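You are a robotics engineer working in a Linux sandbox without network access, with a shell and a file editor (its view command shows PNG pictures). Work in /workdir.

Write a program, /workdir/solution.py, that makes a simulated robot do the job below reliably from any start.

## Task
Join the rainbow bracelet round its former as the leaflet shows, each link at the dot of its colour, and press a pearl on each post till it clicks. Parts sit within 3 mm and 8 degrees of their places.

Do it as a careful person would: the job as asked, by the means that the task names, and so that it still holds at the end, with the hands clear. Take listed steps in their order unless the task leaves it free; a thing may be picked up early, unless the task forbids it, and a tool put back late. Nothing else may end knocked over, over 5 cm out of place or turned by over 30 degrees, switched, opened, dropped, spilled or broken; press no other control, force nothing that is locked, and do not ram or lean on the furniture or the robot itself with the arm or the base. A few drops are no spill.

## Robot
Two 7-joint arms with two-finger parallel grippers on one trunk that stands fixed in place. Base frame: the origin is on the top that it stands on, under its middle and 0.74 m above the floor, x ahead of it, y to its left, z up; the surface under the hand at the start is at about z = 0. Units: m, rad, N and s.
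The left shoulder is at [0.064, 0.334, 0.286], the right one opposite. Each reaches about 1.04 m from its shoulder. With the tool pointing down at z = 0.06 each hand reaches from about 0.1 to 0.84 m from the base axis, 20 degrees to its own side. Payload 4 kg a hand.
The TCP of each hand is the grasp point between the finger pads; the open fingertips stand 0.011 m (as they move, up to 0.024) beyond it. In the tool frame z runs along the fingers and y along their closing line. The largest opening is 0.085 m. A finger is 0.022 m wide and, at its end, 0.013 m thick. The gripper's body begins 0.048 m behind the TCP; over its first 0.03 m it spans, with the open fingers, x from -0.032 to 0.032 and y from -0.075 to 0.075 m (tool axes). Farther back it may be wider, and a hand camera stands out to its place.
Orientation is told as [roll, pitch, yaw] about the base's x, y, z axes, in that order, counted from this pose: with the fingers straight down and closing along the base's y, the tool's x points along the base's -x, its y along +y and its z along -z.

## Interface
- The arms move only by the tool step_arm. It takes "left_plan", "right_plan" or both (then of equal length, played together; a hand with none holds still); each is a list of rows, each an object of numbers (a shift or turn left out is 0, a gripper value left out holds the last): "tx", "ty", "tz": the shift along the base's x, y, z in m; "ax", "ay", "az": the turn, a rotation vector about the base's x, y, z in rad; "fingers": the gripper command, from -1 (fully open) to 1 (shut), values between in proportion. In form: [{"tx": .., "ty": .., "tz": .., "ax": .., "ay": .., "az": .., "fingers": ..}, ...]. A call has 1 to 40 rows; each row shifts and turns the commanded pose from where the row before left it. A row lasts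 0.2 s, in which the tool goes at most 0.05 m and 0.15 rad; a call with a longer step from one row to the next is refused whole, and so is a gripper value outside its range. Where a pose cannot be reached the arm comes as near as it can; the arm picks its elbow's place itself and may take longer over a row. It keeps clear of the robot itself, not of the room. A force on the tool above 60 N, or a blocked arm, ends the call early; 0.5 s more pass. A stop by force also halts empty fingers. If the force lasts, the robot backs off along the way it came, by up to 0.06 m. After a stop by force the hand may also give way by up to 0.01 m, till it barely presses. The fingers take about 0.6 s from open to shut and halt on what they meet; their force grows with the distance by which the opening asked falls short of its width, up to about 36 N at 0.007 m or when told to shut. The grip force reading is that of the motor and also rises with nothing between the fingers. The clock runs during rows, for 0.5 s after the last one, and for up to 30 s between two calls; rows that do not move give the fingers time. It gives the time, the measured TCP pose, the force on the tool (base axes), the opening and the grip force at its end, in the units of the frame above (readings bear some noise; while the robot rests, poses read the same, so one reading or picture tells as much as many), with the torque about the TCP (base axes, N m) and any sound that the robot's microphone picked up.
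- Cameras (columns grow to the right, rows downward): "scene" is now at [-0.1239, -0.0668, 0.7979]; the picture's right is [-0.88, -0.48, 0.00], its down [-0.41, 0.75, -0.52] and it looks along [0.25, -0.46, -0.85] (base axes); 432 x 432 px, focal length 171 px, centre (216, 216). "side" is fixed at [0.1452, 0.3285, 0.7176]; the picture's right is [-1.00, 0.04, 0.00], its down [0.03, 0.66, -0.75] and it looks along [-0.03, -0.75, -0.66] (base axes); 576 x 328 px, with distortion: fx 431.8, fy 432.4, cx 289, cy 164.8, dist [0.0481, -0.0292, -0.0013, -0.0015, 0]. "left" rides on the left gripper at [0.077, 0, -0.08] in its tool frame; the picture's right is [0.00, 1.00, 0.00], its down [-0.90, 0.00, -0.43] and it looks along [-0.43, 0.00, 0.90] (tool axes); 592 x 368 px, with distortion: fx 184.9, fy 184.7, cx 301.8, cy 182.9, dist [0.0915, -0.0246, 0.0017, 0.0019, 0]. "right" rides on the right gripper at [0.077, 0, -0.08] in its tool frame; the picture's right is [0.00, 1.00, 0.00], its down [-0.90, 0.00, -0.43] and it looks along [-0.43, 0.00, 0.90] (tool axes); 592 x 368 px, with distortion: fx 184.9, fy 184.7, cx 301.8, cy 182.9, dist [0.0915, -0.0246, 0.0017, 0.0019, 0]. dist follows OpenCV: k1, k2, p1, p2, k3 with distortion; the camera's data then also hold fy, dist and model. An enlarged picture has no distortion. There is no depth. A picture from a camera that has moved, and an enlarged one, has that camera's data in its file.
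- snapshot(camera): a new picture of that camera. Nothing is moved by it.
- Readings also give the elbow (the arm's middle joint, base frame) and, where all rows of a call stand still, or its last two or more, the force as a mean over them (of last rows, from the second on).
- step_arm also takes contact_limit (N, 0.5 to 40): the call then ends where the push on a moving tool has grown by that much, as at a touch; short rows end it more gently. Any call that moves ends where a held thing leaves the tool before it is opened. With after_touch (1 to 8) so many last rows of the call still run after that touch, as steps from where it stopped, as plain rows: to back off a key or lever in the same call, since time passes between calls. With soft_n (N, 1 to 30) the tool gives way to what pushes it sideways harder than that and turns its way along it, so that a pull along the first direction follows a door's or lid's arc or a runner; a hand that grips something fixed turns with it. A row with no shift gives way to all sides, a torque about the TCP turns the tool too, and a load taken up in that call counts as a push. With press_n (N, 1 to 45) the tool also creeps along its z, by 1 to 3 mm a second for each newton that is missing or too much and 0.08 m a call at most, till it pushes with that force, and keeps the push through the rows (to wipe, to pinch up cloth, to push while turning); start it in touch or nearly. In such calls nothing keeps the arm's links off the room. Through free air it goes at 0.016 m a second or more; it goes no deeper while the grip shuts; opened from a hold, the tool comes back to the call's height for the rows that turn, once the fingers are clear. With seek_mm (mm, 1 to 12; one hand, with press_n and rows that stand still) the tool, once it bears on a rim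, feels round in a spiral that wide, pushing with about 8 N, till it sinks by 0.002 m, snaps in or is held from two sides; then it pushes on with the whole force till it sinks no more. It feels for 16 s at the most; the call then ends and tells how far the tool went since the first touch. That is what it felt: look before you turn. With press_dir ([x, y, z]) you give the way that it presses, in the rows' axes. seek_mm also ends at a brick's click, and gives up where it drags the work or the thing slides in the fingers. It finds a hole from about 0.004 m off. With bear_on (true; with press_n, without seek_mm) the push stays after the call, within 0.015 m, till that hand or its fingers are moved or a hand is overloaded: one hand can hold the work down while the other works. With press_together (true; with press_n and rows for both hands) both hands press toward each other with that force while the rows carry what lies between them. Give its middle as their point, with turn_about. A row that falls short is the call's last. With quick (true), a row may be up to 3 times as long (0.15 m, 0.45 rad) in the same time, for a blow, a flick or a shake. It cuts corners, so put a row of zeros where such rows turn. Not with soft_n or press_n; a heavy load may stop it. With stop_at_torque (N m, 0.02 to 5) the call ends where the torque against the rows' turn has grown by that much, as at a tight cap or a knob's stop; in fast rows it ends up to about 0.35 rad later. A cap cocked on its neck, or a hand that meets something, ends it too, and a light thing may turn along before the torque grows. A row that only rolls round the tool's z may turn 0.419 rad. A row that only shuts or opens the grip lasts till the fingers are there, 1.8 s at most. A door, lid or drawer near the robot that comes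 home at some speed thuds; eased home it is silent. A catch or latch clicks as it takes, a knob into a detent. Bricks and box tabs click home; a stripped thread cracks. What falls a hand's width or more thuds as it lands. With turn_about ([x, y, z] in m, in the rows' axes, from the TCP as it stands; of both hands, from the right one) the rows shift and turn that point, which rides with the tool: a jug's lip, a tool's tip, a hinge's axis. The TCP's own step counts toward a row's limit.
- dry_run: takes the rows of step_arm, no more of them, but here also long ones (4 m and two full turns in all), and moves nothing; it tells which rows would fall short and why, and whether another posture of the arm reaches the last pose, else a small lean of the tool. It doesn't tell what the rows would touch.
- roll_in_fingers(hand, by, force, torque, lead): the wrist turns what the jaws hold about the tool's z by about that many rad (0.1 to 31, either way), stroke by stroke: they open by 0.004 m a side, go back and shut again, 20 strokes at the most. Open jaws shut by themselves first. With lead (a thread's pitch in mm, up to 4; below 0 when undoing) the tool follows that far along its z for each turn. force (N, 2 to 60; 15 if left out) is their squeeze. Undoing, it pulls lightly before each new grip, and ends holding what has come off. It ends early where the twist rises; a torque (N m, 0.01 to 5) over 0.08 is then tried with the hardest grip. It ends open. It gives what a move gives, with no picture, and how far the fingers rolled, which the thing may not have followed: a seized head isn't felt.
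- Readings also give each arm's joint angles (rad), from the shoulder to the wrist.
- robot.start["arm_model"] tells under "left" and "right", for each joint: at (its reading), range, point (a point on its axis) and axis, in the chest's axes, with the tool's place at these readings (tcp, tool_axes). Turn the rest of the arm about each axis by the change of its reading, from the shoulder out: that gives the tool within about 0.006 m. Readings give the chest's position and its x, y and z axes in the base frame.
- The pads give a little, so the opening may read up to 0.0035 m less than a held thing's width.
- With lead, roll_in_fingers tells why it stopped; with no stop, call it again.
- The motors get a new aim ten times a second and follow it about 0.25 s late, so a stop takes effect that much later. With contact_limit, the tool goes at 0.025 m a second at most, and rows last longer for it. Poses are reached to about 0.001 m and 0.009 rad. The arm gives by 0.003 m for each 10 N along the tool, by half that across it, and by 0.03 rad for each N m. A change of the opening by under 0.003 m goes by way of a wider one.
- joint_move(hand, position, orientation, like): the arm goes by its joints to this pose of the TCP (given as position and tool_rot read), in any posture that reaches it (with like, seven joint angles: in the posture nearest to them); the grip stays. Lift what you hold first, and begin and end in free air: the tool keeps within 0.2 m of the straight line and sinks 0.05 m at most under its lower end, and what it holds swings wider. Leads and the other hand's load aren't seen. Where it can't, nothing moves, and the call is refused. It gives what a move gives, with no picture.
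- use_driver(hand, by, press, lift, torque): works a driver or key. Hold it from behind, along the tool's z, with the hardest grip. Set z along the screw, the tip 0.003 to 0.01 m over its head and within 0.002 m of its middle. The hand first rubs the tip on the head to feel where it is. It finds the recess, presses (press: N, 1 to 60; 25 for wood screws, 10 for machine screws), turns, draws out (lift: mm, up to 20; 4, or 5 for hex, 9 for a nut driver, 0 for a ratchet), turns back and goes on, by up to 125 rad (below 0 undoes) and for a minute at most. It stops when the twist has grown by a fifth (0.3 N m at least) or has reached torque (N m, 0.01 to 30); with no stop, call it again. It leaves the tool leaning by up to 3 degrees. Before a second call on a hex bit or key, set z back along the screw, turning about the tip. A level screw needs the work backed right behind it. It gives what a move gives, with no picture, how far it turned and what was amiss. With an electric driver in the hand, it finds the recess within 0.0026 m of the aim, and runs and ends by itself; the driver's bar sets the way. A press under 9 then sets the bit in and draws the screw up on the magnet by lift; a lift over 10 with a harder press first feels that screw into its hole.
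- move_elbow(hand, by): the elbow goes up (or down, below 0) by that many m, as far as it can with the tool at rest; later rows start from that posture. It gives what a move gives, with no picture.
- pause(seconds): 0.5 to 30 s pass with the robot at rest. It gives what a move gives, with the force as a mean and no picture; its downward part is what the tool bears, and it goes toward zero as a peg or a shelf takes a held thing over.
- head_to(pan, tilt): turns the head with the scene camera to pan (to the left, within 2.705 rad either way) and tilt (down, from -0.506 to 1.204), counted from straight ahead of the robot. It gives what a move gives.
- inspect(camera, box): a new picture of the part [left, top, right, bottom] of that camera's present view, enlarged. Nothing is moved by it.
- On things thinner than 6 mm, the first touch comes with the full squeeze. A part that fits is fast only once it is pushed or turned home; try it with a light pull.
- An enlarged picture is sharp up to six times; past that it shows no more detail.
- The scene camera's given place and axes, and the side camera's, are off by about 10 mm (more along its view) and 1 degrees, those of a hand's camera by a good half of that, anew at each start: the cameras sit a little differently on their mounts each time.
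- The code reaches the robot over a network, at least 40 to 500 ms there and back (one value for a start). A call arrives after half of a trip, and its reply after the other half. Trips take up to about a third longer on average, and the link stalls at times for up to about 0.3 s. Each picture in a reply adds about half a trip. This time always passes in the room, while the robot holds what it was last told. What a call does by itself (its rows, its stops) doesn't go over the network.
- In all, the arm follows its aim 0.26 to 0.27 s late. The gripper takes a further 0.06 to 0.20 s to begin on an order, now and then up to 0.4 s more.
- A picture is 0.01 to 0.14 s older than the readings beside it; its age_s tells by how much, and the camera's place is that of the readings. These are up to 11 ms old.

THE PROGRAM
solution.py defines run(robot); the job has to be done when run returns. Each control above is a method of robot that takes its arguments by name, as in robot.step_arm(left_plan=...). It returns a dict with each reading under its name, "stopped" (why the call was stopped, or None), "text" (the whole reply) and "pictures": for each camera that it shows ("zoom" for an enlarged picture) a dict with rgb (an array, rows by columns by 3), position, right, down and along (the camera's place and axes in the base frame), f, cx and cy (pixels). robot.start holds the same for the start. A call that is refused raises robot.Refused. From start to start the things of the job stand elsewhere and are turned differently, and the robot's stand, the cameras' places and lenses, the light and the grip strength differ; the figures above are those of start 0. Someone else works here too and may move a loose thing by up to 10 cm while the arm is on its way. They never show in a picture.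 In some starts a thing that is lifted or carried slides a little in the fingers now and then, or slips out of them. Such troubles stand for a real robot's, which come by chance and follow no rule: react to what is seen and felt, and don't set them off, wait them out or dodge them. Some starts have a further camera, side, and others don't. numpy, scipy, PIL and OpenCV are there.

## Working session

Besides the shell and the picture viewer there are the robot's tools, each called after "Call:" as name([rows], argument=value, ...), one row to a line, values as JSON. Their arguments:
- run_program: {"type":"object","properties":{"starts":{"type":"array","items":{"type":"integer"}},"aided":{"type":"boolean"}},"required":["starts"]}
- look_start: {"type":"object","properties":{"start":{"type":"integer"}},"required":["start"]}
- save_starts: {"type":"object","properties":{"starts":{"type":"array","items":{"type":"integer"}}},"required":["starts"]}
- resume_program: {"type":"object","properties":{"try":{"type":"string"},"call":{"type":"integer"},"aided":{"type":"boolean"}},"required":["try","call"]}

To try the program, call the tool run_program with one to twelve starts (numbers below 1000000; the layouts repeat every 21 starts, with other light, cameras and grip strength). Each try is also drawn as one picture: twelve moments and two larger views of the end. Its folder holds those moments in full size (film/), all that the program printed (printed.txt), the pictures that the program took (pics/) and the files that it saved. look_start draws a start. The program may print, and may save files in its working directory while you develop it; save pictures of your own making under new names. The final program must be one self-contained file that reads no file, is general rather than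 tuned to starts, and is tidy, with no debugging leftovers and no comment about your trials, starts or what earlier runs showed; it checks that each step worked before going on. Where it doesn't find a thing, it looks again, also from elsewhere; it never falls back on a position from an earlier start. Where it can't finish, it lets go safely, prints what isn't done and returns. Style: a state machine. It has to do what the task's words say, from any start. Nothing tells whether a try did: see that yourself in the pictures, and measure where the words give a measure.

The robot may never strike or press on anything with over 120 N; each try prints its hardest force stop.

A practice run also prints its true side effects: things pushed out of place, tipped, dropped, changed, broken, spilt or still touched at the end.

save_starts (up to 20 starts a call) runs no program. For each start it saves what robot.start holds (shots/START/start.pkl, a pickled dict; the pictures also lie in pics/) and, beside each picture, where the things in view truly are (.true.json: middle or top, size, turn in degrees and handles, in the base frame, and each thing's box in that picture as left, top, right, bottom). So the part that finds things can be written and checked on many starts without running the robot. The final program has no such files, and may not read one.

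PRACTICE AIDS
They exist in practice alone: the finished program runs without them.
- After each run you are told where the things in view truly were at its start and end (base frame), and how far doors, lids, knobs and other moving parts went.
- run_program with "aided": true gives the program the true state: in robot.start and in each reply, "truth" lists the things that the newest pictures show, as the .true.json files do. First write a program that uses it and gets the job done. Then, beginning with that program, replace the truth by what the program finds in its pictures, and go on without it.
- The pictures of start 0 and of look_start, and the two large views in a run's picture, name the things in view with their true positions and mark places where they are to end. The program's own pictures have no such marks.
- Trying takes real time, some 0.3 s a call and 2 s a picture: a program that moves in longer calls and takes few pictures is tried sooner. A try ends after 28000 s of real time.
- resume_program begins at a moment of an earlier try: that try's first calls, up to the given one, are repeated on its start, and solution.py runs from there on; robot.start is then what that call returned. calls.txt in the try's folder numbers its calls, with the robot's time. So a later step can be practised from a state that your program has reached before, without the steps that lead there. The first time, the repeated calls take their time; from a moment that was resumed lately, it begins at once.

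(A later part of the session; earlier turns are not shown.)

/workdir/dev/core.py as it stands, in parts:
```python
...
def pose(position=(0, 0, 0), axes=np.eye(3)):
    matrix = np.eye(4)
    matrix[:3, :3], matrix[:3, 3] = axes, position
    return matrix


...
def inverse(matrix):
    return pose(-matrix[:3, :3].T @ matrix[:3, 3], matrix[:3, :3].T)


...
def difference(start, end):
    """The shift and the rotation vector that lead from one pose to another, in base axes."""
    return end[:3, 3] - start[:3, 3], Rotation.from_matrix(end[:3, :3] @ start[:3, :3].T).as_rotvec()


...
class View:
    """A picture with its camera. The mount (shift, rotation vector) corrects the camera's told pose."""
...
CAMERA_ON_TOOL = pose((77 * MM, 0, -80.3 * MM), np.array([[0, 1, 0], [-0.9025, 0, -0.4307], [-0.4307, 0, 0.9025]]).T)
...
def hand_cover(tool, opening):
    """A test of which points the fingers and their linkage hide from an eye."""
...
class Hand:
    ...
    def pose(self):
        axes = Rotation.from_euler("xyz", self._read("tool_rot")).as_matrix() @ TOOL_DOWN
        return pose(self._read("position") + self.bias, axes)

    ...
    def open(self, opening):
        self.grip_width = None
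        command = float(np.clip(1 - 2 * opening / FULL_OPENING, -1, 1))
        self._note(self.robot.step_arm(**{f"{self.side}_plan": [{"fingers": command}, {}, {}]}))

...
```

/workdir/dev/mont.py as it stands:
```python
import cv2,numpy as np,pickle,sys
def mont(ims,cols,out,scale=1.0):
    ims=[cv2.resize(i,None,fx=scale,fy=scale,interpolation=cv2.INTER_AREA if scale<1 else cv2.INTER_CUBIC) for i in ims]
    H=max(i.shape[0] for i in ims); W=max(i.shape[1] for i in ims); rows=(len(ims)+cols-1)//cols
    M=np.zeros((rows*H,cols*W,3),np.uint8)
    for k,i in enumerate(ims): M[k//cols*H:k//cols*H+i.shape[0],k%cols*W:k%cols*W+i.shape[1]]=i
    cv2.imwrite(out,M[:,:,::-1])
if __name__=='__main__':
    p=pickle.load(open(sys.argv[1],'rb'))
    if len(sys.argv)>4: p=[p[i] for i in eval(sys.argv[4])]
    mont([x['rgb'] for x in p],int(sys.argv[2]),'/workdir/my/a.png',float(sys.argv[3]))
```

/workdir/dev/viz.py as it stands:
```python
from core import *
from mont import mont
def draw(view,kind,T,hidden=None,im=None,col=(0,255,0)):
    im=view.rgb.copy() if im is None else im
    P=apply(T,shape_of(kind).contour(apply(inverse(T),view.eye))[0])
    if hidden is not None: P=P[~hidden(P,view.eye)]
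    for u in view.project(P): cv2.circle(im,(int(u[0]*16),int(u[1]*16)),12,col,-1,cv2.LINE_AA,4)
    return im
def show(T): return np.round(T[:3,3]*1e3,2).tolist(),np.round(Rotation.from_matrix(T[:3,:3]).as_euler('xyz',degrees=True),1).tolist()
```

Call:
run_program(starts=[23,24,27,29,30,32,33,36,38,40], aided=true)

```text
start 23: the program ran to its end; ended at 137 s after 67 calls; force stops 0; side effects: none; picture: runs/019_start23/film.png
truly, at the start (base frame, m): bracelet link middle [0.223, -0.39, 0.011], turned 15.0 degrees; bracelet link middle [0.014, -0.135, 0.015], turned 44.0 degrees; bracelet link middle [0.042, -0.094, 0.011], turned -135.0 degrees; bracelet link middle [0.301, -0.371, 0.015], turned 55.0 degrees; bracelet link middle [0.417, -0.41, 0.011], turned 50.0 degrees; pearl cap middle [0.112, -0.084, 0.011], turned -37.0 degrees; pearl cap middle [0.152, -0.114, 0.011], turned -37.0 degrees; pearl cap middle [0.192, -0.144, 0.011], turned -37.0 degrees; pearl cap middle [0.232, -0.174, 0.011], turned -37.0 degrees; pearl cap middle [0.272, -0.204, 0.011], turned -37.0 degrees; pearl cap middle [0.312, -0.234, 0.011], turned -37.0 degrees; rainbow bracelet leaflet middle [0.408, -0.038, 0.133], turned -56.0 degrees
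truly, at the end (base frame, m): bracelet link middle [0.223, -0.39, 0.011], turned 15.0 degrees; bracelet link middle [0.014, -0.135, 0.015], turned 44.0 degrees; bracelet link middle [0.042, -0.094, 0.011], turned -135.0 degrees; bracelet link middle [0.301, -0.371, 0.015], turned 55.0 degrees; bracelet link middle [0.417, -0.41, 0.011], turned 50.0 degrees; pearl cap middle [0.112, -0.084, 0.011], turned -37.0 degrees; pearl cap middle [0.152, -0.114, 0.011], turned -37.0 degrees; pearl cap middle [0.192, -0.144, 0.011], turned -37.0 degrees; pearl cap middle [0.232, -0.174, 0.011], turned -37.0 degrees; pearl cap middle [0.272, -0.204, 0.011], turned -37.0 degrees; pearl cap middle [0.312, -0.234, 0.011], turned -37.0 degrees; starter link middle [0.179, -0.245, 0.027], turned 45.0 degrees; felt pearl pad middle [0.212, -0.159, 0.003], turned -37.0 degrees; rainbow bracelet leaflet middle [0.408, -0.038, 0.133], turned -56.0 degrees
left 0.4 [ 1.13  0.63 -0.04  1.02 -0.33  1.46  1.5 ] 6 14.7
left 0.19 [ 1.52  0.64 -0.02  1.75  0.4   0.47 -0.83] 5 27.2
left 0.19 [ 1.26  0.83 -0.02  1.26 -0.29  1.01 -1.64] 6 34.4
left 0.19 [ 1.56  0.71  0.3   1.55 -0.41  0.68 -2.63] 6 40.0
left 0.4 [1.75 0.47 0.04 1.33 0.24 1.25 1.87] 5 60.0
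cal left [ 0.6  2.5 -0.2 -5.8 -2.5  6.3] ([155.84, -268.48, 11.76], [0.0, 0.0, 44.6]) 0.16 [ 0.22  0.54 -0.02]
right 0.4 [-0.15 -0.06 -0.01  2.01 -0.1   1.44 -0.36] 6 88.5
right 0.19 [ 1.27  0.74  0.52  2.09 -0.17  1.07 -2.7 ] 6 98.9
right 0.19 [-0.6   0.75 -0.5   2.18  0.08  0.95  2.65] 6 120.8
right 0.19 [-1.67  0.96 -0.5   2.16  0.04  1.09  2.67] 5 126.2
right 0.4 [ 0.69  0.05 -0.2   1.9   0.05  1.45  0.15] 6 136.9
cal right [ 2.5  1.5  8.3  0.6 -5.9 -1.8] ([155.15, -268.01, 12.49], [0.0, 0.0, 45.1]) 0.17 [-0.42  0.1   0.03]

start 24: the program ran to its end; ended at 58 s after 34 calls; force stops 0; side effects: none; picture: runs/019_start24/film.png
truly, at the start (base frame, m): bracelet link middle [0.211, -0.408, 0.011], turned 15.0 degrees; bracelet link middle [0.119, -0.146, 0.015], turned 66.0 degrees; bracelet link middle [0.043, -0.14, 0.011], turned -118.0 degrees; bracelet link middle [0.306, -0.4, 0.015], turned 73.0 degrees; bracelet link middle [0.251, -0.506, 0.011], turned 85.0 degrees; pearl cap middle [0.14, -0.048, 0.011], turned -49.0 degrees; pearl cap middle [0.173, -0.085, 0.011], turned -49.0 degrees; pearl cap middle [0.206, -0.123, 0.011], turned -49.0 degrees; pearl cap middle [0.239, -0.161, 0.011], turned -49.0 degrees; pearl cap middle [0.272, -0.198, 0.011], turned -49.0 degrees; pearl cap middle [0.305, -0.236, 0.011], turned -49.0 degrees; rainbow bracelet leaflet middle [0.428, -0.116, 0.133], turned -42.0 degrees; felt pearl pad middle [0.222, -0.142, 0.003], turned -49.0 degrees
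truly, at the end (base frame, m): bracelet link middle [0.211, -0.408, 0.011], turned 15.0 degrees; bracelet link middle [0.119, -0.146, 0.015], turned 66.0 degrees; bracelet link middle [0.043, -0.14, 0.011], turned -118.0 degrees; bracelet link middle [0.306, -0.4, 0.015], turned 73.0 degrees; bracelet link middle [0.251, -0.506, 0.011], turned 85.0 degrees; pearl cap middle [0.14, -0.048, 0.011], turned -49.0 degrees; pearl cap middle [0.173, -0.085, 0.011], turned -49.0 degrees; pearl cap middle [0.206, -0.123, 0.011], turned -49.0 degrees; pearl cap middle [0.239, -0.161, 0.011], turned -49.0 degrees; pearl cap middle [0.272, -0.198, 0.011], turned -49.0 degrees; pearl cap middle [0.305, -0.236, 0.011], turned -49.0 degrees; starter link middle [0.179, -0.245, 0.027], turned 45.0 degrees; felt pearl pad middle [0.222, -0.142, 0.003], turned -49.0 degrees; rainbow bracelet leaflet middle [0.428, -0.116, 0.133], turned -42.0 degrees
left 0.4 [ 1.16  0.61 -0.02  1.05 -0.34  1.44  1.48] 6 18.5
left 0.19 [ 1.51  0.63 -0.03  1.78  0.41  0.46 -0.83] 5 30.2
left 0.19 [ 1.25  0.84 -0.04  1.25 -0.27  1.01 -1.66] 6 35.9
left 0.19 [ 1.54  0.72  0.28  1.53 -0.38  0.69 -2.65] 6 42.2
left 0.4 [ 1.32  0.81 -0.02  0.62  0.02  1.71 -1.33] 6 51.6
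cal left [ -2.9   1.1  10.3   5.9  -7.1 -12.6] ([155.28, -268.33, 12.87], [0.0, 0.0, 45.5]) 0.2 [-0.42  0.69  0.11]

start 27: the program ran to its end; ended at 148 s after 68 calls; force stops 0; side effects: none; picture: runs/019_start27/film.png
truly, at the start (base frame, m): bracelet link middle [0.314, -0.389, 0.011], turned 18.0 degrees; bracelet link middle [0.103, -0.157, 0.015], turned 50.0 degrees; bracelet link middle [0.039, -0.215, 0.011], turned -91.0 degrees; bracelet link middle [0.264, -0.3, 0.015], turned 33.0 degrees; bracelet link middle [0.221, -0.368, 0.011], turned 85.0 degrees; pearl cap middle [0.157, -0.083, 0.011], turned -50.0 degrees; pearl cap middle [0.189, -0.121, 0.011], turned -50.0 degrees; pearl cap middle [0.221, -0.16, 0.011], turned -50.0 degrees; pearl cap middle [0.254, -0.198, 0.011], turned -50.0 degrees; pearl cap middle [0.286, -0.236, 0.011], turned -50.0 degrees; pearl cap middle [0.318, -0.274, 0.011], turned -50.0 degrees; rainbow bracelet leaflet middle [0.319, 0.021, 0.133], turned -54.0 degrees; felt pearl pad middle [0.237, -0.179, 0.003], turned -50.0 degrees; starter link middle [0.179, -0.245, 0.027], turned 45.0 degrees; masking tape roll middle [0.757, -0.233, 0.012], turned -45.0 degrees
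truly, at the end (base frame, m): bracelet link middle [0.314, -0.389, 0.011], turned 18.0 degrees; bracelet link middle [0.103, -0.157, 0.015], turned 50.0 degrees; bracelet link middle [0.039, -0.215, 0.011], turned -91.0 degrees; bracelet link middle [0.264, -0.3, 0.015], turned 33.0 degrees; bracelet link middle [0.221, -0.368, 0.011], turned 85.0 degrees; pearl cap middle [0.157, -0.083, 0.011], turned -50.0 degrees; pearl cap middle [0.189, -0.121, 0.011], turned -50.0 degrees; pearl cap middle [0.221, -0.16, 0.011], turned -50.0 degrees; pearl cap middle [0.254, -0.198, 0.011], turned -50.0 degrees; pearl cap middle [0.286, -0.236, 0.011], turned -50.0 degrees; pearl cap middle [0.318, -0.274, 0.011], turned -50.0 degrees; starter link middle [0.179, -0.245, 0.027], turned 45.0 degrees; felt pearl pad middle [0.237, -0.179, 0.003], turned -50.0 degrees; rainbow bracelet leaflet middle [0.319, 0.021, 0.133], turned -54.0 degrees
left 0.4 [ 1.13  0.65 -0.02  1.   -0.34  1.47  1.5 ] 6 19.3
left 0.19 [ 1.59  0.64  0.09  1.76  0.26  0.44 -0.69] 5 32.3
left 0.19 [ 1.25  0.83 -0.02  1.26 -0.28  1.01 -1.64] 6 40.8
left 0.19 [ 1.56  0.7   0.3   1.56 -0.4   0.68 -2.63] 6 46.7
left 0.4 [1.76 0.48 0.05 1.32 0.23 1.26 1.89] 5 67.4
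cal left [  3.3  -0.3   7.7  -5.3  -1.3 -11.4] ([155.26, -268.61, 12.86], [0.0, 0.0, 45.0]) 0.29 [-0.26 -0.31 -0.25]
right 0.4 [-0.16 -0.05 -0.01  2.   -0.09  1.44 -0.34] 6 97.7
right 0.19 [ 1.24  0.74  0.52  2.1  -0.15  1.07 -2.7 ] 6 108.7
right 0.19 [-0.63  0.75 -0.52  2.2   0.1   0.94  2.64] 6 131.3
right 0.19 [ 0.71  0.08 -0.14  2.39  0.08  0.93  0.14] 6 142.4
right 0.4 [ 1.53 -0.12 -0.03  2.05  0.13  1.43  0.5 ] 6 147.4
cal right [-0.3 11.   1.8 -3.1 -5.8  3.9] ([155.77, -269.16, 12.23], [0.0, 0.0, 44.9]) 0.16 [-1.24  1.86 -2.67]

start 29: the program ran to its end; ended at 110 s after 65 calls; force stops 0; side effects: none; picture: runs/019_start29/film.png
truly, at the start (base frame, m): bracelet link middle [0.457, 0.209, 0.011], turned 178.0 degrees; bracelet link middle [0.315, -0.125, 0.015], turned -179.0 degrees; bracelet link middle [0.401, -0.165, 0.011], turned 24.0 degrees; bracelet link middle [0.406, 0.191, 0.015], turned -137.0 degrees; bracelet link middle [0.423, 0.285, 0.011], turned -145.0 degrees; pearl cap middle [0.317, -0.039, 0.011], turned 91.0 degrees; pearl cap middle [0.316, 0.011, 0.011], turned 91.0 degrees; pearl cap middle [0.315, 0.061, 0.011], turned 91.0 degrees; pearl cap middle [0.314, 0.111, 0.011], turned 91.0 degrees; pearl cap middle [0.313, 0.161, 0.011], turned 91.0 degrees; pearl cap middle [0.312, 0.211, 0.011], turned 91.0 degrees; starter link middle [0.396, 0.05, 0.027], turned -180.0 degrees; felt pearl pad middle [0.315, 0.086, 0.003], turned 91.0 degrees; rainbow bracelet leaflet middle [0.169, -0.023, 0.133], turned 89.0 degrees
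truly, at the end (base frame, m): bracelet link middle [0.457, 0.209, 0.011], turned 178.0 degrees; bracelet link middle [0.315, -0.125, 0.015], turned -179.0 degrees; bracelet link middle [0.401, -0.165, 0.011], turned 24.0 degrees; bracelet link middle [0.406, 0.191, 0.015], turned -137.0 degrees; bracelet link middle [0.423, 0.285, 0.011], turned -145.0 degrees; pearl cap middle [0.317, -0.039, 0.011], turned 91.0 degrees; pearl cap middle [0.316, 0.011, 0.011], turned 91.0 degrees; pearl cap middle [0.315, 0.061, 0.011], turned 91.0 degrees; pearl cap middle [0.314, 0.111, 0.011], turned 91.0 degrees; pearl cap middle [0.313, 0.161, 0.011], turned 91.0 degrees; pearl cap middle [0.312, 0.211, 0.011], turned 91.0 degrees; rainbow bracelet leaflet middle [0.169, -0.023, 0.133], turned 89.0 degrees; starter link middle [0.396, 0.05, 0.027], turned -180.0 degrees; felt pearl pad middle [0.315, 0.086, 0.003], turned 91.0 degrees
right 0.4 [ 0.52  0.52 -0.01  1.2  -0.35  1.42  1.62] 6 16.8
right 0.19 [0.93 0.6  0.   1.72 0.33 0.68 1.96] 6 21.5
right 0.19 [ 0.8   0.66  0.    1.56  0.    0.91 -0.28] 5 31.3
right 0.19 [ 1.08  0.87  0.04  1.23  0.29  1.23 -2.22] 5 40.2
right 0.4 [ 0.76  0.1   0.12  1.82 -0.14  0.98 -2.67] 6 45.4
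cal right [  1.3   0.3 -19.1  -2.    8.5  -3.5] ([429.75, 49.49, 12.45], [0.0, 0.0, -179.9]) 0.15 [ 1.34  2.44 -4.12]
left 0.4 [ 0.26  0.43 -0.04  1.36 -0.33  1.44  1.85] 6 70.5
left 0.19 [ 0.66  0.56 -0.    1.78 -0.    0.8  -0.14] 5 79.6
left 0.19 [ 0.98  0.73  0.04  1.57  0.34  1.02 -2.19] 5 88.8
left 0.19 [ 0.59  0.47  0.07  2.02 -0.38  0.46 -2.3 ] 6 93.4
left 0.4 [ 0.89  0.07 -0.16  1.88  0.27  1.07  1.99] 6 109.8
cal left [ 1.2  5.8  0.2 -7.1  3.2  5.7] ([429.67, 50.09, 12.36], [0.0, 0.0, -180.0]) 0.18 [-0.51  0.13  0.25]

start 30: the program ran to its end; ended at 132 s after 64 calls; force stops 0; side effects: none; picture: runs/019_start30/film.png
truly, at the start (base frame, m): bracelet link middle [0.187, -0.393, 0.011], turned 22.0 degrees; bracelet link middle [0.054, -0.179, 0.015], turned 35.0 degrees; bracelet link middle [0.005, -0.203, 0.011], turned -92.0 degrees; bracelet link middle [0.265, -0.343, 0.015], turned 59.0 degrees; bracelet link middle [0.395, -0.443, 0.011], turned 49.0 degrees; pearl cap middle [0.157, -0.111, 0.011], turned -45.0 degrees; pearl cap middle [0.192, -0.147, 0.011], turned -45.0 degrees; pearl cap middle [0.227, -0.182, 0.011], turned -45.0 degrees; pearl cap middle [0.262, -0.218, 0.011], turned -45.0 degrees; pearl cap middle [0.297, -0.253, 0.011], turned -45.0 degrees; pearl cap middle [0.332, -0.289, 0.011], turned -45.0 degrees; rainbow bracelet leaflet middle [0.443, -0.106, 0.133], turned -55.0 degrees; felt pearl pad middle [0.245, -0.2, 0.003], turned -45.0 degrees
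truly, at the end (base frame, m): bracelet link middle [0.187, -0.393, 0.011], turned 22.0 degrees; bracelet link middle [0.054, -0.179, 0.015], turned 35.0 degrees; bracelet link middle [0.005, -0.203, 0.011], turned -92.0 degrees; bracelet link middle [0.265, -0.343, 0.015], turned 59.0 degrees; bracelet link middle [0.395, -0.443, 0.011], turned 49.0 degrees; pearl cap middle [0.157, -0.111, 0.011], turned -45.0 degrees; pearl cap middle [0.192, -0.147, 0.011], turned -45.0 degrees; pearl cap middle [0.227, -0.182, 0.011], turned -45.0 degrees; pearl cap middle [0.262, -0.218, 0.011], turned -45.0 degrees; pearl cap middle [0.297, -0.253, 0.011], turned -45.0 degrees; pearl cap middle [0.332, -0.289, 0.011], turned -45.0 degrees; starter link middle [0.179, -0.245, 0.027], turned 45.0 degrees; felt pearl pad middle [0.245, -0.2, 0.003], turned -45.0 degrees; rainbow bracelet leaflet middle [0.443, -0.106, 0.133], turned -55.0 degrees
left 0.4 [ 1.13  0.63 -0.02  1.02 -0.34  1.46  1.5 ] 6 11.5
left 0.19 [ 1.34  0.64 -0.02  1.77 -0.15  0.4   0.35] 5 17.8
left 0.19 [ 1.3   1.05  0.01  0.78 -0.19  1.5  -0.74] 6 26.3
left 0.19 [ 1.34  0.74  0.08  1.46 -0.34  0.79 -2.12] 6 33.0
left 0.4 [1.6  0.29 0.01 1.61 0.15 1.02 2.53] 6 53.0
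cal left [ 6.5  2.6 -4.2 -2.9 -0.7  4.5] ([156.24, -269.36, 12.16], [0.0, 0.0, 44.9]) 0.35 [ 0.42 -0.3   0.11]
right 0.4 [-0.55 -0.17  0.    2.11 -0.12  1.44 -0.46] 5 82.2
right 0.19 [ 1.26  0.74  0.51  2.1  -0.16  1.06 -2.7 ] 6 92.4
right 0.19 [-0.61  0.74 -0.51  2.2   0.08  0.93  2.65] 6 114.3
right 0.19 [-1.68  0.96 -0.52  2.16  0.05  1.09  2.66] 5 119.8
right 0.4 [ 0.53 -0.35 -0.02  2.11 -0.01  1.39 -0.02] 6 131.2
cal right [-2.3  2.8 -6.6 -5.6  5.8  5.8] ([156.29, -268.37, 12.39], [0.0, 0.0, 45.1]) 0.26 [ 0.52  0.07 -0.22]

start 32: the program ran to its end; ended at 121 s after 64 calls; force stops 0; side effects: none; picture: runs/019_start32/film.png
truly, at the start (base frame, m): bracelet link middle [0.164, -0.396, 0.011], turned 2.0 degrees; bracelet link middle [0.041, -0.146, 0.015], turned 64.0 degrees; bracelet link middle [0.017, -0.207, 0.011], turned -132.0 degrees; bracelet link middle [0.243, -0.34, 0.015], turned 72.0 degrees; bracelet link middle [0.372, -0.472, 0.011], turned 85.0 degrees; pearl cap middle [0.204, -0.171, 0.011], turned -39.0 degrees; pearl cap middle [0.243, -0.202, 0.011], turned -39.0 degrees; pearl cap middle [0.282, -0.233, 0.011], turned -39.0 degrees; pearl cap middle [0.321, -0.265, 0.011], turned -39.0 degrees; rainbow bracelet leaflet middle [0.276, 0.032, 0.133], turned -39.0 degrees; masking tape roll middle [0.757, -0.233, 0.012], turned -45.0 degrees; sealed paste pot middle [0.813, -0.318, 0.042], turned -45.0 degrees; felt pearl pad middle [0.223, -0.187, 0.003], turned -39.0 degrees
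truly, at the end (base frame, m): bracelet link middle [0.164, -0.396, 0.011], turned 2.0 degrees; bracelet link middle [0.041, -0.146, 0.015], turned 64.0 degrees; bracelet link middle [0.017, -0.207, 0.011], turned -132.0 degrees; bracelet link middle [0.243, -0.34, 0.015], turned 72.0 degrees; bracelet link middle [0.372, -0.472, 0.011], turned 85.0 degrees; pearl cap middle [0.126, -0.108, 0.011], turned -39.0 degrees; pearl cap middle [0.165, -0.14, 0.011], turned -39.0 degrees; pearl cap middle [0.204, -0.171, 0.011], turned -39.0 degrees; pearl cap middle [0.243, -0.202, 0.011], turned -39.0 degrees; pearl cap middle [0.282, -0.233, 0.011], turned -39.0 degrees; pearl cap middle [0.321, -0.265, 0.011], turned -39.0 degrees; starter link middle [0.179, -0.245, 0.027], turned 45.0 degrees; felt pearl pad middle [0.223, -0.187, 0.003], turned -39.0 degrees; rainbow bracelet leaflet middle [0.276, 0.032, 0.133], turned -39.0 degrees
left 0.4 [ 1.14  0.67 -0.04  0.94 -0.32  1.48  1.46] 6 18.4
left 0.19 [ 1.58  0.64  0.08  1.75  0.26  0.45 -0.7 ] 5 31.5
left 0.19 [ 1.25  0.82 -0.04  1.28 -0.27  1.   -1.65] 6 39.6
left 0.19 [ 1.58  0.71  0.31  1.56 -0.41  0.68 -2.65] 6 45.6
left 0.4 [ 1.34  0.81 -0.03  0.62  0.02  1.71 -1.35] 6 54.4
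cal left [ 4.3  0.2 -8.3 -2.7 -2.9 -9.4] ([155.15, -268.87, 12.33], [0.0, 0.0, 45.1]) 0.15 [-0.41  0.26 -0.29]
right 0.4 [-0.17 -0.05 -0.02  2.   -0.1   1.43 -0.36] 6 84.6
right 0.19 [-0.22  0.78 -0.54  2.08  0.19  1.06  2.67] 6 97.6
right 0.19 [-1.    0.7  -0.47  2.34 -0.03  0.79  2.65] 5 102.6
right 0.19 [ 0.38  0.52 -1.01  2.46  0.65  0.88  2.75] 5 109.1
right 0.4 [ 0.68 -0.37 -0.    2.12 -0.    1.39  0.37] 6 119.9
cal right [ 1.4 -2.6 14.3  3.8 -1.9  7.5] ([155.31, -269.56, 13.0], [0.0, 0.0, 44.7]) 0.31 [-0.56 -0.67  0.14]

start 33: the program ran to its end; ended at 63 s after 37 calls; force stops 0; side effects: none; picture: runs/019_start33/film.png
truly, at the start (base frame, m): bracelet link middle [0.222, -0.489, 0.011], turned 50.0 degrees; bracelet link middle [0.116, -0.152, 0.015], turned 72.0 degrees; bracelet link middle [0.11, -0.214, 0.011], turned -135.0 degrees; bracelet link middle [0.101, -0.43, 0.015], turned 83.0 degrees; bracelet link middle [0.327, -0.564, 0.011], turned 64.0 degrees; pearl cap middle [0.246, -0.218, 0.011], turned -58.0 degrees; pearl cap middle [0.272, -0.26, 0.011], turned -58.0 degrees; pearl cap middle [0.299, -0.303, 0.011], turned -58.0 degrees; pearl cap middle [0.325, -0.345, 0.011], turned -58.0 degrees; pearl cap middle [0.352, -0.387, 0.011], turned -58.0 degrees; pearl cap middle [0.379, -0.43, 0.011], turned -58.0 degrees; rainbow bracelet leaflet middle [0.392, -0.081, 0.133], turned -40.0 degrees; felt pearl pad middle [0.312, -0.324, 0.003], turned -58.0 degrees; sealed paste pot middle [0.813, -0.389, 0.042], turned -45.0 degrees; masking tape roll middle [0.757, -0.304, 0.012], turned -45.0 degrees; starter link middle [0.179, -0.316, 0.027], turned 45.0 degrees
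truly, at the end (base frame, m): bracelet link middle [0.222, -0.489, 0.011], turned 50.0 degrees; bracelet link middle [0.116, -0.152, 0.015], turned 72.0 degrees; bracelet link middle [0.11, -0.214, 0.011], turned -135.0 degrees; bracelet link middle [0.101, -0.43, 0.015], turned 83.0 degrees; bracelet link middle [0.327, -0.564, 0.011], turned 64.0 degrees; pearl cap middle [0.246, -0.218, 0.011], turned -58.0 degrees; pearl cap middle [0.272, -0.26, 0.011], turned -58.0 degrees; pearl cap middle [0.299, -0.303, 0.011], turned -58.0 degrees; pearl cap middle [0.325, -0.345, 0.011], turned -58.0 degrees; pearl cap middle [0.352, -0.387, 0.011], turned -58.0 degrees; pearl cap middle [0.379, -0.43, 0.011], turned -58.0 degrees; starter link middle [0.179, -0.316, 0.027], turned 45.0 degrees
left 0.4 [ 1.14  0.83 -0.01  0.64 -0.33  1.63  1.44] 5 17.6
left 0.19 [ 1.3   1.14  0.05  0.58 -0.3   1.5  -1.25] 5 29.6
left 0.19 [ 1.38  0.71  0.04  2.01  0.57 -0.32 -0.39] 5 41.0
left 0.19 [ 1.34  0.77  0.08  1.21 -0.28  1.   -2.2 ] 5 50.0
left 0.4 [ 1.54  0.57 -0.03  0.74  0.18  1.52 -0.5 ] 5 59.8
cal left [ 0.9 -4.4 -6.9  5.2 -1.2  2.6] ([155.25, -339.46, 12.75], [0.0, 0.0, 45.1]) 0.23 [-0.11  0.17 -0.09]

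start 36: the program ran to its end; ended at 52 s after 35 calls; force stops 0; side effects: none; picture: runs/019_start36/film.png
truly, at the start (base frame, m): bracelet link middle [0.202, -0.447, 0.011], turned -13.0 degrees; bracelet link middle [0.056, -0.174, 0.015], turned 62.0 degrees; bracelet link middle [0.007, -0.233, 0.011], turned -99.0 degrees; bracelet link middle [0.274, -0.378, 0.015], turned 88.0 degrees; bracelet link middle [0.35, -0.468, 0.011], turned 35.0 degrees; pearl cap middle [0.151, -0.101, 0.011], turned -44.0 degrees; pearl cap middle [0.187, -0.136, 0.011], turned -44.0 degrees; pearl cap middle [0.223, -0.17, 0.011], turned -44.0 degrees; pearl cap middle [0.259, -0.205, 0.011], turned -44.0 degrees; pearl cap middle [0.295, -0.24, 0.011], turned -44.0 degrees; pearl cap middle [0.33, -0.275, 0.011], turned -44.0 degrees; rainbow bracelet leaflet middle [0.363, -0.025, 0.133], turned -30.0 degrees; masking tape roll middle [0.757, -0.233, 0.012], turned -45.0 degrees; felt pearl pad middle [0.241, -0.188, 0.003], turned -44.0 degrees
truly, at the end (base frame, m): bracelet link middle [0.202, -0.447, 0.011], turned -13.0 degrees; bracelet link middle [0.056, -0.174, 0.015], turned 62.0 degrees; bracelet link middle [0.007, -0.233, 0.011], turned -99.0 degrees; bracelet link middle [0.274, -0.378, 0.015], turned 88.0 degrees; bracelet link middle [0.35, -0.468, 0.011], turned 35.0 degrees; pearl cap middle [0.151, -0.101, 0.011], turned -44.0 degrees; pearl cap middle [0.187, -0.136, 0.011], turned -44.0 degrees; pearl cap middle [0.223, -0.17, 0.011], turned -44.0 degrees; pearl cap middle [0.259, -0.205, 0.011], turned -44.0 degrees; pearl cap middle [0.295, -0.24, 0.011], turned -44.0 degrees; pearl cap middle [0.33, -0.275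, 0.011], turned -44.0 degrees; starter link middle [0.179, -0.245, 0.027], turned 45.0 degrees; felt pearl pad middle [0.241, -0.188, 0.003], turned -44.0 degrees; rainbow bracelet leaflet middle [0.363, -0.025, 0.133], turned -30.0 degrees
left 0.4 [ 1.13  0.67 -0.01  0.95 -0.34  1.5   1.5 ] 6 17.4
left 0.19 [ 1.59  0.64  0.11  1.77  0.22  0.44 -0.65] 5 29.4
left 0.19 [ 1.25  0.82 -0.02  1.28 -0.28  1.   -1.64] 6 35.0
left 0.19 [ 1.59  0.72  0.33  1.54 -0.42  0.69 -2.64] 6 40.7
left 0.4 [ 1.33  0.82 -0.01  0.58  0.01  1.73 -1.34] 6 49.5
cal left [ 1.1 -5.2 10.4 -3.3  2.1 -3.6] ([155.68, -267.96, 13.0], [0.0, 0.0, 45.2]) 0.32 [-0.21  0.71 -0.29]

start 38: the program ran to its end; ended at 156 s after 69 calls; force stops 0; side effects: none; picture: runs/019_start38/film.png
truly, at the start (base frame, m): bracelet link middle [0.27, -0.406, 0.011], turned -6.0 degrees; bracelet link middle [0.131, -0.154, 0.015], turned 45.0 degrees; bracelet link middle [0.07, -0.17, 0.011], turned -119.0 degrees; bracelet link middle [0.26, -0.323, 0.015], turned 53.0 degrees; bracelet link middle [0.386, -0.408, 0.011], turned 52.0 degrees; pearl cap middle [0.103, -0.032, 0.011], turned -40.0 degrees; pearl cap middle [0.141, -0.064, 0.011], turned -40.0 degrees; pearl cap middle [0.18, -0.097, 0.011], turned -40.0 degrees; pearl cap middle [0.218, -0.129, 0.011], turned -40.0 degrees; pearl cap middle [0.256, -0.161, 0.011], turned -40.0 degrees; pearl cap middle [0.294, -0.194, 0.011], turned -40.0 degrees; rainbow bracelet leaflet middle [0.43, -0.056, 0.133], turned -33.0 degrees; felt pearl pad middle [0.199, -0.113, 0.003], turned -40.0 degrees; starter link middle [0.179, -0.245, 0.027], turned 45.0 degrees; masking tape roll middle [0.757, -0.233, 0.012], turned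 -45.0 degrees
truly, at the end (base frame, m): bracelet link middle [0.27, -0.406, 0.011], turned -6.0 degrees; bracelet link middle [0.131, -0.154, 0.015], turned 45.0 degrees; bracelet link middle [0.07, -0.17, 0.011], turned -119.0 degrees; bracelet link middle [0.26, -0.323, 0.015], turned 53.0 degrees; bracelet link middle [0.386, -0.408, 0.011], turned 52.0 degrees; pearl cap middle [0.103, -0.032, 0.011], turned -40.0 degrees; pearl cap middle [0.141, -0.064, 0.011], turned -40.0 degrees; pearl cap middle [0.18, -0.097, 0.011], turned -40.0 degrees; pearl cap middle [0.218, -0.129, 0.011], turned -40.0 degrees; pearl cap middle [0.256, -0.161, 0.011], turned -40.0 degrees; pearl cap middle [0.294, -0.194, 0.011], turned -40.0 degrees; starter link middle [0.179, -0.245, 0.027], turned 45.0 degrees; felt pearl pad middle [0.199, -0.113, 0.003], turned -40.0 degrees; rainbow bracelet leaflet middle [0.43, -0.056, 0.133], turned -33.0 degrees
left 0.4 [ 1.12  0.65 -0.02  0.99 -0.33  1.48  1.51] 6 21.2
left 0.19 [ 1.51  0.64 -0.05  1.77  0.44  0.47 -0.87] 5 35.2
left 0.19 [ 1.26  0.84 -0.02  1.25 -0.29  1.01 -1.65] 6 40.9
left 0.19 [ 1.54  0.71  0.28  1.53 -0.38  0.69 -2.66] 6 47.0
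left 0.4 [1.76 0.48 0.06 1.32 0.22 1.25 1.9 ] 5 68.5
cal left [ -3.8   4.7   1.4  -0.1  -0.6 -11.9] ([155.87, -267.96, 13.72], [0.0, 0.0, 45.3]) 0.23 [ 0.35  0.06 -0.25]
right 0.4 [-0.16 -0.05 -0.04  2.   -0.1   1.43 -0.37] 6 103.2
right 0.19 [ 1.26  0.74  0.52  2.11 -0.17  1.06 -2.7 ] 5 114.6
right 0.19 [-0.59  0.74 -0.5   2.21  0.07  0.92  2.64] 6 137.6
right 0.19 [-1.65  0.96 -0.51  2.17  0.02  1.08  2.66] 4 143.6
right 0.4 [ 0.75  0.05 -0.12  1.9   0.06  1.45  0.17] 5 155.1
cal right [ -5.4  -1.8   3.  -11.   -4.8  -0.9] ([155.32, -267.7, 12.46], [0.0, 0.0, 45.2]) 0.25 [-0.59  0.66 -0.17]

start 40: the program ran to its end; ended at 129 s after 64 calls; force stops 0; side effects: none; picture: runs/019_start40/film.png
truly, at the start (base frame, m): bracelet link middle [0.158, -0.407, 0.011], turned 42.0 degrees; bracelet link middle [0.043, -0.146, 0.015], turned 22.0 degrees; bracelet link middle [0.029, -0.244, 0.011], turned -110.0 degrees; bracelet link middle [0.254, -0.357, 0.015], turned 64.0 degrees; bracelet link middle [0.231, -0.432, 0.011], turned 43.0 degrees; pearl cap middle [0.197, -0.132, 0.011], turned -46.0 degrees; pearl cap middle [0.231, -0.168, 0.011], turned -46.0 degrees; pearl cap middle [0.266, -0.204, 0.011], turned -46.0 degrees; pearl cap middle [0.3, -0.24, 0.011], turned -46.0 degrees; rainbow bracelet leaflet middle [0.44, -0.128, 0.133], turned -39.0 degrees; felt pearl pad middle [0.214, -0.15, 0.003], turned -46.0 degrees; starter link middle [0.179, -0.245, 0.027], turned 45.0 degrees
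truly, at the end (base frame, m): bracelet link middle [0.158, -0.407, 0.011], turned 42.0 degrees; bracelet link middle [0.043, -0.146, 0.015], turned 22.0 degrees; bracelet link middle [0.029, -0.244, 0.011], turned -110.0 degrees; bracelet link middle [0.254, -0.357, 0.015], turned 64.0 degrees; bracelet link middle [0.231, -0.432, 0.011], turned 43.0 degrees; pearl cap middle [0.128, -0.059, 0.011], turned -46.0 degrees; pearl cap middle [0.162, -0.096, 0.011], turned -46.0 degrees; pearl cap middle [0.197, -0.132, 0.011], turned -46.0 degrees; pearl cap middle [0.231, -0.168, 0.011], turned -46.0 degrees; pearl cap middle [0.266, -0.204, 0.011], turned -46.0 degrees; pearl cap middle [0.3, -0.24, 0.011], turned -46.0 degrees; starter link middle [0.179, -0.245, 0.027], turned 45.0 degrees; felt pearl pad middle [0.214, -0.15, 0.003], turned -46.0 degrees; rainbow bracelet leaflet middle [0.44, -0.128, 0.133], turned -39.0 degrees
left 0.4 [ 1.1   0.65 -0.04  0.98 -0.32  1.48  1.51] 6 16.3
left 0.19 [ 1.59  0.64  0.1   1.76  0.22  0.44 -0.66] 5 27.9
left 0.19 [ 1.26  0.82 -0.02  1.29 -0.29  1.   -1.63] 6 33.4
left 0.19 [ 1.58  0.72  0.32  1.54 -0.41  0.69 -2.65] 6 39.0
left 0.4 [ 1.32  0.82 -0.05  0.6   0.04  1.72 -1.35] 6 47.5
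cal left [-2.3 -1.2 -3.9  2.2  7.9 13.3] ([155.84, -268.55, 12.94], [0.0, 0.0, 45.0]) 0.22 [0.35 0.07 0.05]
right 0.4 [-0.18 -0.05 -0.02  2.   -0.1   1.44 -0.34] 6 76.8
right 0.19 [-0.23  0.78 -0.55  2.08  0.21  1.06  2.66] 6 89.3
right 0.19 [-1.01  0.71 -0.49  2.35 -0.02  0.78  2.64] 5 94.1
right 0.19 [ 1.64  0.71  0.49  2.18 -0.06  0.96 -2.68] 6 115.8
right 0.4 [ 0.72 -0.38  0.02  2.13  0.    1.39  0.35] 6 128.1
cal right [-0.3  3.1  2.   6.7 -2.7 -5.6] ([155.53, -268.25, 12.55], [0.0, 0.0, 44.8]) 0.14 [-0.12  0.73 -0.01]
```

```bash
cd /workdir/dev && cat > data.py <<'E'
from viz import *
import pickle,glob
def mkview(d,mount=np.zeros(6)):
    T=d['told']; v=View(dict(rgb=d['rgb'],right=T[:3,0],down=T[:3,1],along=T[:3,2],position=T[:3,3],f=d['focal'][0],fy=d['focal'][1],cx=d['centre'][0]+.5,cy=d['centre'][1]+.5,dist=d['dist']),mount)
    v.tool=v.told@inverse(CAMERA_ON_TOOL); v.covered=hand_cover(v.tool,d['opening']); return v
def runs(n='019'): return [(int(f.split('start')[1].split('/')[0]),pickle.load(open(f,'rb'))) for f in sorted(glob.glob(f'/workdir/runs/{n}_start*/data.pkl'))]
E
python3 - <<'E'
from data import *
for s,D in runs():
    print(s,[ (d['side'][0],np.round(d['bias']*1e3,1).tolist()) for d in D['views'] if d['tag']=='former'])
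E
```

```text
23 [('l', [0.2, 0.1, -0.2]), ('l', [0.0, 0.0, -0.0]), ('l', [0.2, 0.5, 0.0]), ('l', [0.0, 0.3, 0.2]), ('l', [0.2, 0.5, -0.0]), ('r', [-1.1, 0.7, -0.2]), ('r', [-0.5, 0.4, -0.1]), ('r', [-0.6, 0.4, 0.2]), ('r', [-0.4, 0.7, -0.0]), ('r', [-0.4, 0.1, 0.0])]
24 [('l', [-0.1, 0.2, 0.3]), ('l', [-0.1, 0.3, 0.2]), ('l', [-0.1, 0.6, -0.1]), ('l', [-0.0, 0.4, -0.0]), ('l', [-0.4, 0.7, 0.1])]
27 [('l', [-0.4, -0.1, 0.0]), ('l', [-0.3, -0.1, 0.1]), ('l', [-0.7, -0.2, 0.3]), ('l', [-0.3, -0.2, -0.1]), ('l', [-0.3, -0.3, -0.3]), ('r', [2.6, -2.2, -2.6]), ('r', [-1.9, -4.0, 1.0]), ('r', [-3.3, 1.2, 1.0]), ('r', [1.7, 2.0, -2.6]), ('r', [-1.2, 1.9, -2.7])]
29 [('r', [0.1, -0.9, -5.6]), ('r', [3.5, -0.5, -4.1]), ('r', [-1.9, -1.7, -4.4]), ('r', [-0.5, -0.2, -5.4]), ('r', [1.3, 2.4, -4.1]), ('l', [-0.3, -0.0, -0.1]), ('l', [-0.4, 0.1, -0.3]), ('l', [-0.3, 0.0, -0.3]), ('l', [-0.0, -0.1, -0.2]), ('l', [-0.5, 0.1, 0.2])]
30 [('l', [0.2, -0.3, 0.0]), ('l', [0.5, -0.5, -0.0]), ('l', [0.1, -0.6, -0.4]), ('l', [0.3, -0.4, 0.0]), ('l', [0.4, -0.3, 0.1]), ('r', [0.2, 0.4, -0.5]), ('r', [0.3, 0.2, -0.2]), ('r', [0.1, 0.3, -0.2]), ('r', [0.4, 0.7, -0.0]), ('r', [0.5, 0.1, -0.2])]
32 [('l', [-0.5, -0.2, 0.1]), ('l', [-0.6, -0.2, -0.0]), ('l', [-0.5, 0.1, 0.2]), ('l', [-0.8, -0.3, 0.4]), ('l', [-0.4, 0.3, -0.3]), ('r', [-0.4, -0.3, -0.3]), ('r', [-0.5, -0.6, -0.1]), ('r', [-0.3, -0.6, 0.1]), ('r', [-0.5, -0.6, -0.2]), ('r', [-0.6, -0.7, 0.1])]
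33 [('l', [-0.5, -0.2, -0.2]), ('l', [-0.3, 0.0, -0.1]), ('l', [-0.3, -0.4, 0.2]), ('l', [-0.7, -0.3, -0.0]), ('l', [-0.1, 0.2, -0.1])]
36 [('l', [-0.3, 0.4, -0.0]), ('l', [0.1, 0.7, 0.3]), ('l', [-0.6, 0.4, -0.1]), ('l', [-0.0, 0.4, -0.0]), ('l', [-0.2, 0.7, -0.3])]
38 [('l', [0.3, 0.2, 0.1]), ('l', [0.5, 0.3, 0.3]), ('l', [0.1, 0.3, 0.1]), ('l', [0.5, 0.3, 0.0]), ('l', [0.4, 0.1, -0.3]), ('r', [-0.1, 0.7, -0.1]), ('r', [-0.5, 0.6, -0.0]), ('r', [-0.3, 1.0, 0.2]), ('r', [0.4, 1.2, 0.1]), ('r', [-0.6, 0.7, -0.2])]
40 [('l', [-0.2, 0.1, 0.0]), ('l', [0.4, -0.1, -0.1]), ('l', [0.3, -0.1, 0.2]), ('l', [0.3, -0.2, -0.2]), ('l', [0.4, 0.1, 0.0]), ('r', [-0.2, 0.6, -0.2]), ('r', [-0.2, 0.5, -0.1]), ('r', [-0.0, 0.7, -0.2]), ('r', [0.1, 0.2, -0.0]), ('r', [-0.1, 0.7, -0.0])]
```

```bash
cd /workdir/dev
python3 - <<'E'
from data import *
for i in list(range(23))+[29,33,41,50]:
    s=pickle.load(open(f'/workdir/shots/{i}/start.pkl','rb')); o=[]
    for h in ('left','right'):
        P=pose(s[h+'_position'],Rotation.from_euler('xyz',s[h+'_tool_rot']).as_matrix()@TOOL_DOWN); p=s['pictures'][h]; v=View(p); M=inverse(P)@v.told; d,w=difference(CAMERA_ON_TOOL,M)
        o.append((np.round(d*1e3).astype(int).tolist(),np.round(np.degrees(w),1).tolist(),p['rgb'].shape[:2],round(p['f'])))
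    p=s['pictures']['scene']; print(i,*o,p['rgb'].shape[:2],round(p['f']),np.round(p['position'],2))
ims=[]
for s,D in runs():
    ims+= [d['rgb'] for d in D['views'] if d['tag']=='plain'][:1]
mont(ims[:9],3,'/workdir/my/a.png')
E
```

```text
0 ([0, 0, 0], [-0.0, 0.1, -0.1], (368, 592), 185) ([0, 0, 0], [0.1, -0.0, -0.1], (368, 592), 185) (432, 432) 171 [-0.12 -0.07  0.8 ]
1 ([0, -1, 0], [-0.0, 0.1, -0.0], (368, 592), 185) ([0, 0, 0], [-0.0, 0.1, -0.0], (368, 592), 185) (432, 432) 210 [-0.11 -0.03  0.79]
2 ([0, 0, 0], [-0.1, 0.1, 0.0], (368, 592), 185) ([1, 0, 0], [-0.1, 0.1, -0.0], (368, 592), 185) (432, 432) 212 [-0.1  -0.05  0.8 ]
3 ([0, -1, 0], [0.1, 0.1, -0.0], (368, 592), 185) ([0, 0, 0], [0.0, 0.1, -0.0], (368, 592), 185) (432, 432) 180 [-0.1  -0.02  0.79]
4 ([0, -1, 0], [0.0, 0.0, 0.0], (368, 592), 185) ([-1, -1, 0], [0.0, -0.0, 0.0], (368, 592), 185) (432, 432) 213 [-0.1  -0.03  0.79]
5 ([0, 0, 0], [0.1, 0.0, 0.0], (368, 592), 185) ([0, 1, 0], [0.1, -0.0, -0.0], (368, 592), 185) (432, 432) 217 [-0.11 -0.04  0.79]
6 ([1, 0, 0], [-0.1, 0.1, 0.1], (368, 592), 185) ([0, 0, 0], [-0.1, 0.0, 0.1], (368, 592), 185) (432, 432) 201 [-0.12 -0.05  0.79]
7 ([0, 0, 0], [-0.0, -0.0, -0.0], (368, 592), 185) ([0, 1, 0], [0.0, -0.1, 0.0], (368, 592), 185) (432, 432) 168 [-0.11 -0.06  0.8 ]
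8 ([0, 1, 0], [-0.0, 0.1, 0.0], (368, 592), 185) ([0, 0, 0], [-0.0, 0.1, -0.0], (368, 592), 185) (432, 432) 205 [-0.1   0.02  0.79]
9 ([0, 0, 0], [0.1, 0.1, 0.1], (368, 592), 185) ([0, 1, 0], [0.1, 0.0, 0.1], (368, 592), 185) (432, 432) 185 [-0.11 -0.05  0.8 ]
10 ([-1, 0, 0], [0.1, -0.0, -0.0], (368, 592), 185) ([0, 0, 0], [0.1, 0.0, -0.0], (368, 592), 185) (432, 432) 172 [-0.1  -0.04  0.79]
11 ([0, 0, 0], [-0.1, 0.1, 0.0], (368, 592), 185) ([1, 0, 0], [-0.1, 0.0, -0.1], (368, 592), 185) (432, 432) 200 [-0.1  -0.02  0.79]
12 ([0, -1, 0], [0.1, 0.0, -0.0], (368, 592), 185) ([-1, 0, 0], [0.1, 0.1, 0.1], (368, 592), 185) (432, 432) 200 [-0.12 -0.07  0.8 ]
13 ([-1, -1, 0], [-0.0, 0.0, 0.0], (368, 592), 185) ([0, 0, 0], [0.0, -0.1, -0.1], (368, 592), 185) (432, 432) 177 [-0.1  -0.04  0.79]
14 ([0, 0, 0], [0.0, 0.1, -0.1], (368, 592), 185) ([0, 0, 0], [0.0, 0.1, -0.1], (368, 592), 185) (432, 432) 166 [-0.1  -0.03  0.79]
15 ([0, 0, 0], [0.0, -0.0, 0.0], (368, 592), 185) ([-1, 0, 0], [0.1, 0.1, -0.0], (368, 592), 185) (432, 432) 195 [-0.12 -0.06  0.79]
16 ([0, 0, 0], [-0.1, -0.0, -0.0], (368, 592), 185) ([0, 0, 0], [-0.1, 0.0, 0.0], (368, 592), 185) (432, 432) 182 [-0.1  -0.04  0.79]
17 ([0, 0, 0], [-0.0, 0.0, -0.1], (368, 592), 185) ([1, 0, 0], [0.0, 0.1, -0.0], (368, 592), 185) (432, 432) 212 [-0.1  -0.03  0.79]
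18 ([0, 0, 0], [-0.0, 0.0, -0.1], (368, 592), 185) ([-1, 1, 0], [0.0, 0.1, 0.0], (368, 592), 185) (432, 432) 214 [-0.11 -0.06  0.8 ]
19 ([0, 0, 0], [0.0, -0.0, 0.0], (368, 592), 185) ([0, 0, 0], [0.0, -0.0, -0.0], (368, 592), 185) (432, 432) 213 [-0.09 -0.03  0.79]
20 ([-1, 0, 0], [0.0, 0.1, -0.0], (368, 592), 185) ([0, 0, 0], [0.0, -0.1, -0.0], (368, 592), 185) (432, 432) 218 [-0.1  -0.05  0.8 ]
21 ([0, 0, 0], [-0.1, -0.0, -0.0], (368, 592), 185) ([0, 0, 0], [-0.0, 0.0, -0.0], (368, 592), 185) (432, 432) 224 [-0.1  -0.05  0.8 ]
22 ([1, 0, 0], [-0.0, 0.0, 0.1], (368, 592), 185) ([0, -1, 0], [0.0, -0.0, 0.0], (368, 592), 185) (432, 432) 168 [-0.1  -0.03  0.79]
29 ([0, 0, 0], [-0.0, 0.0, 0.0], (368, 592), 185) ([-2, 0, 5], [-0.0, 0.0, -0.0], (368, 592), 185) (432, 432) 206 [-0.08  0.01  0.8 ]
33 ([0, 0, 0], [-0.0, 0.0, 0.0], (368, 592), 185) ([0, -1, 0], [-0.0, 0.0, 0.0], (368, 592), 185) (432, 432) 202 [-0.12 -0.05  0.79]
41 ([0, 0, 0], [0.1, 0.0, 0.0], (368, 592), 185) ([0, -1, 0], [0.0, 0.0, -0.1], (368, 592), 185) (432, 432) 200 [-0.11 -0.04  0.79]
50 ([-1, 0, 2], [-0.1, -0.0, 0.0], (368, 592), 185) ([0, 0, 0], [-0.1, 0.0, 0.0], (368, 592), 185) (432, 432) 167 [-0.09 -0.    0.8 ]
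```

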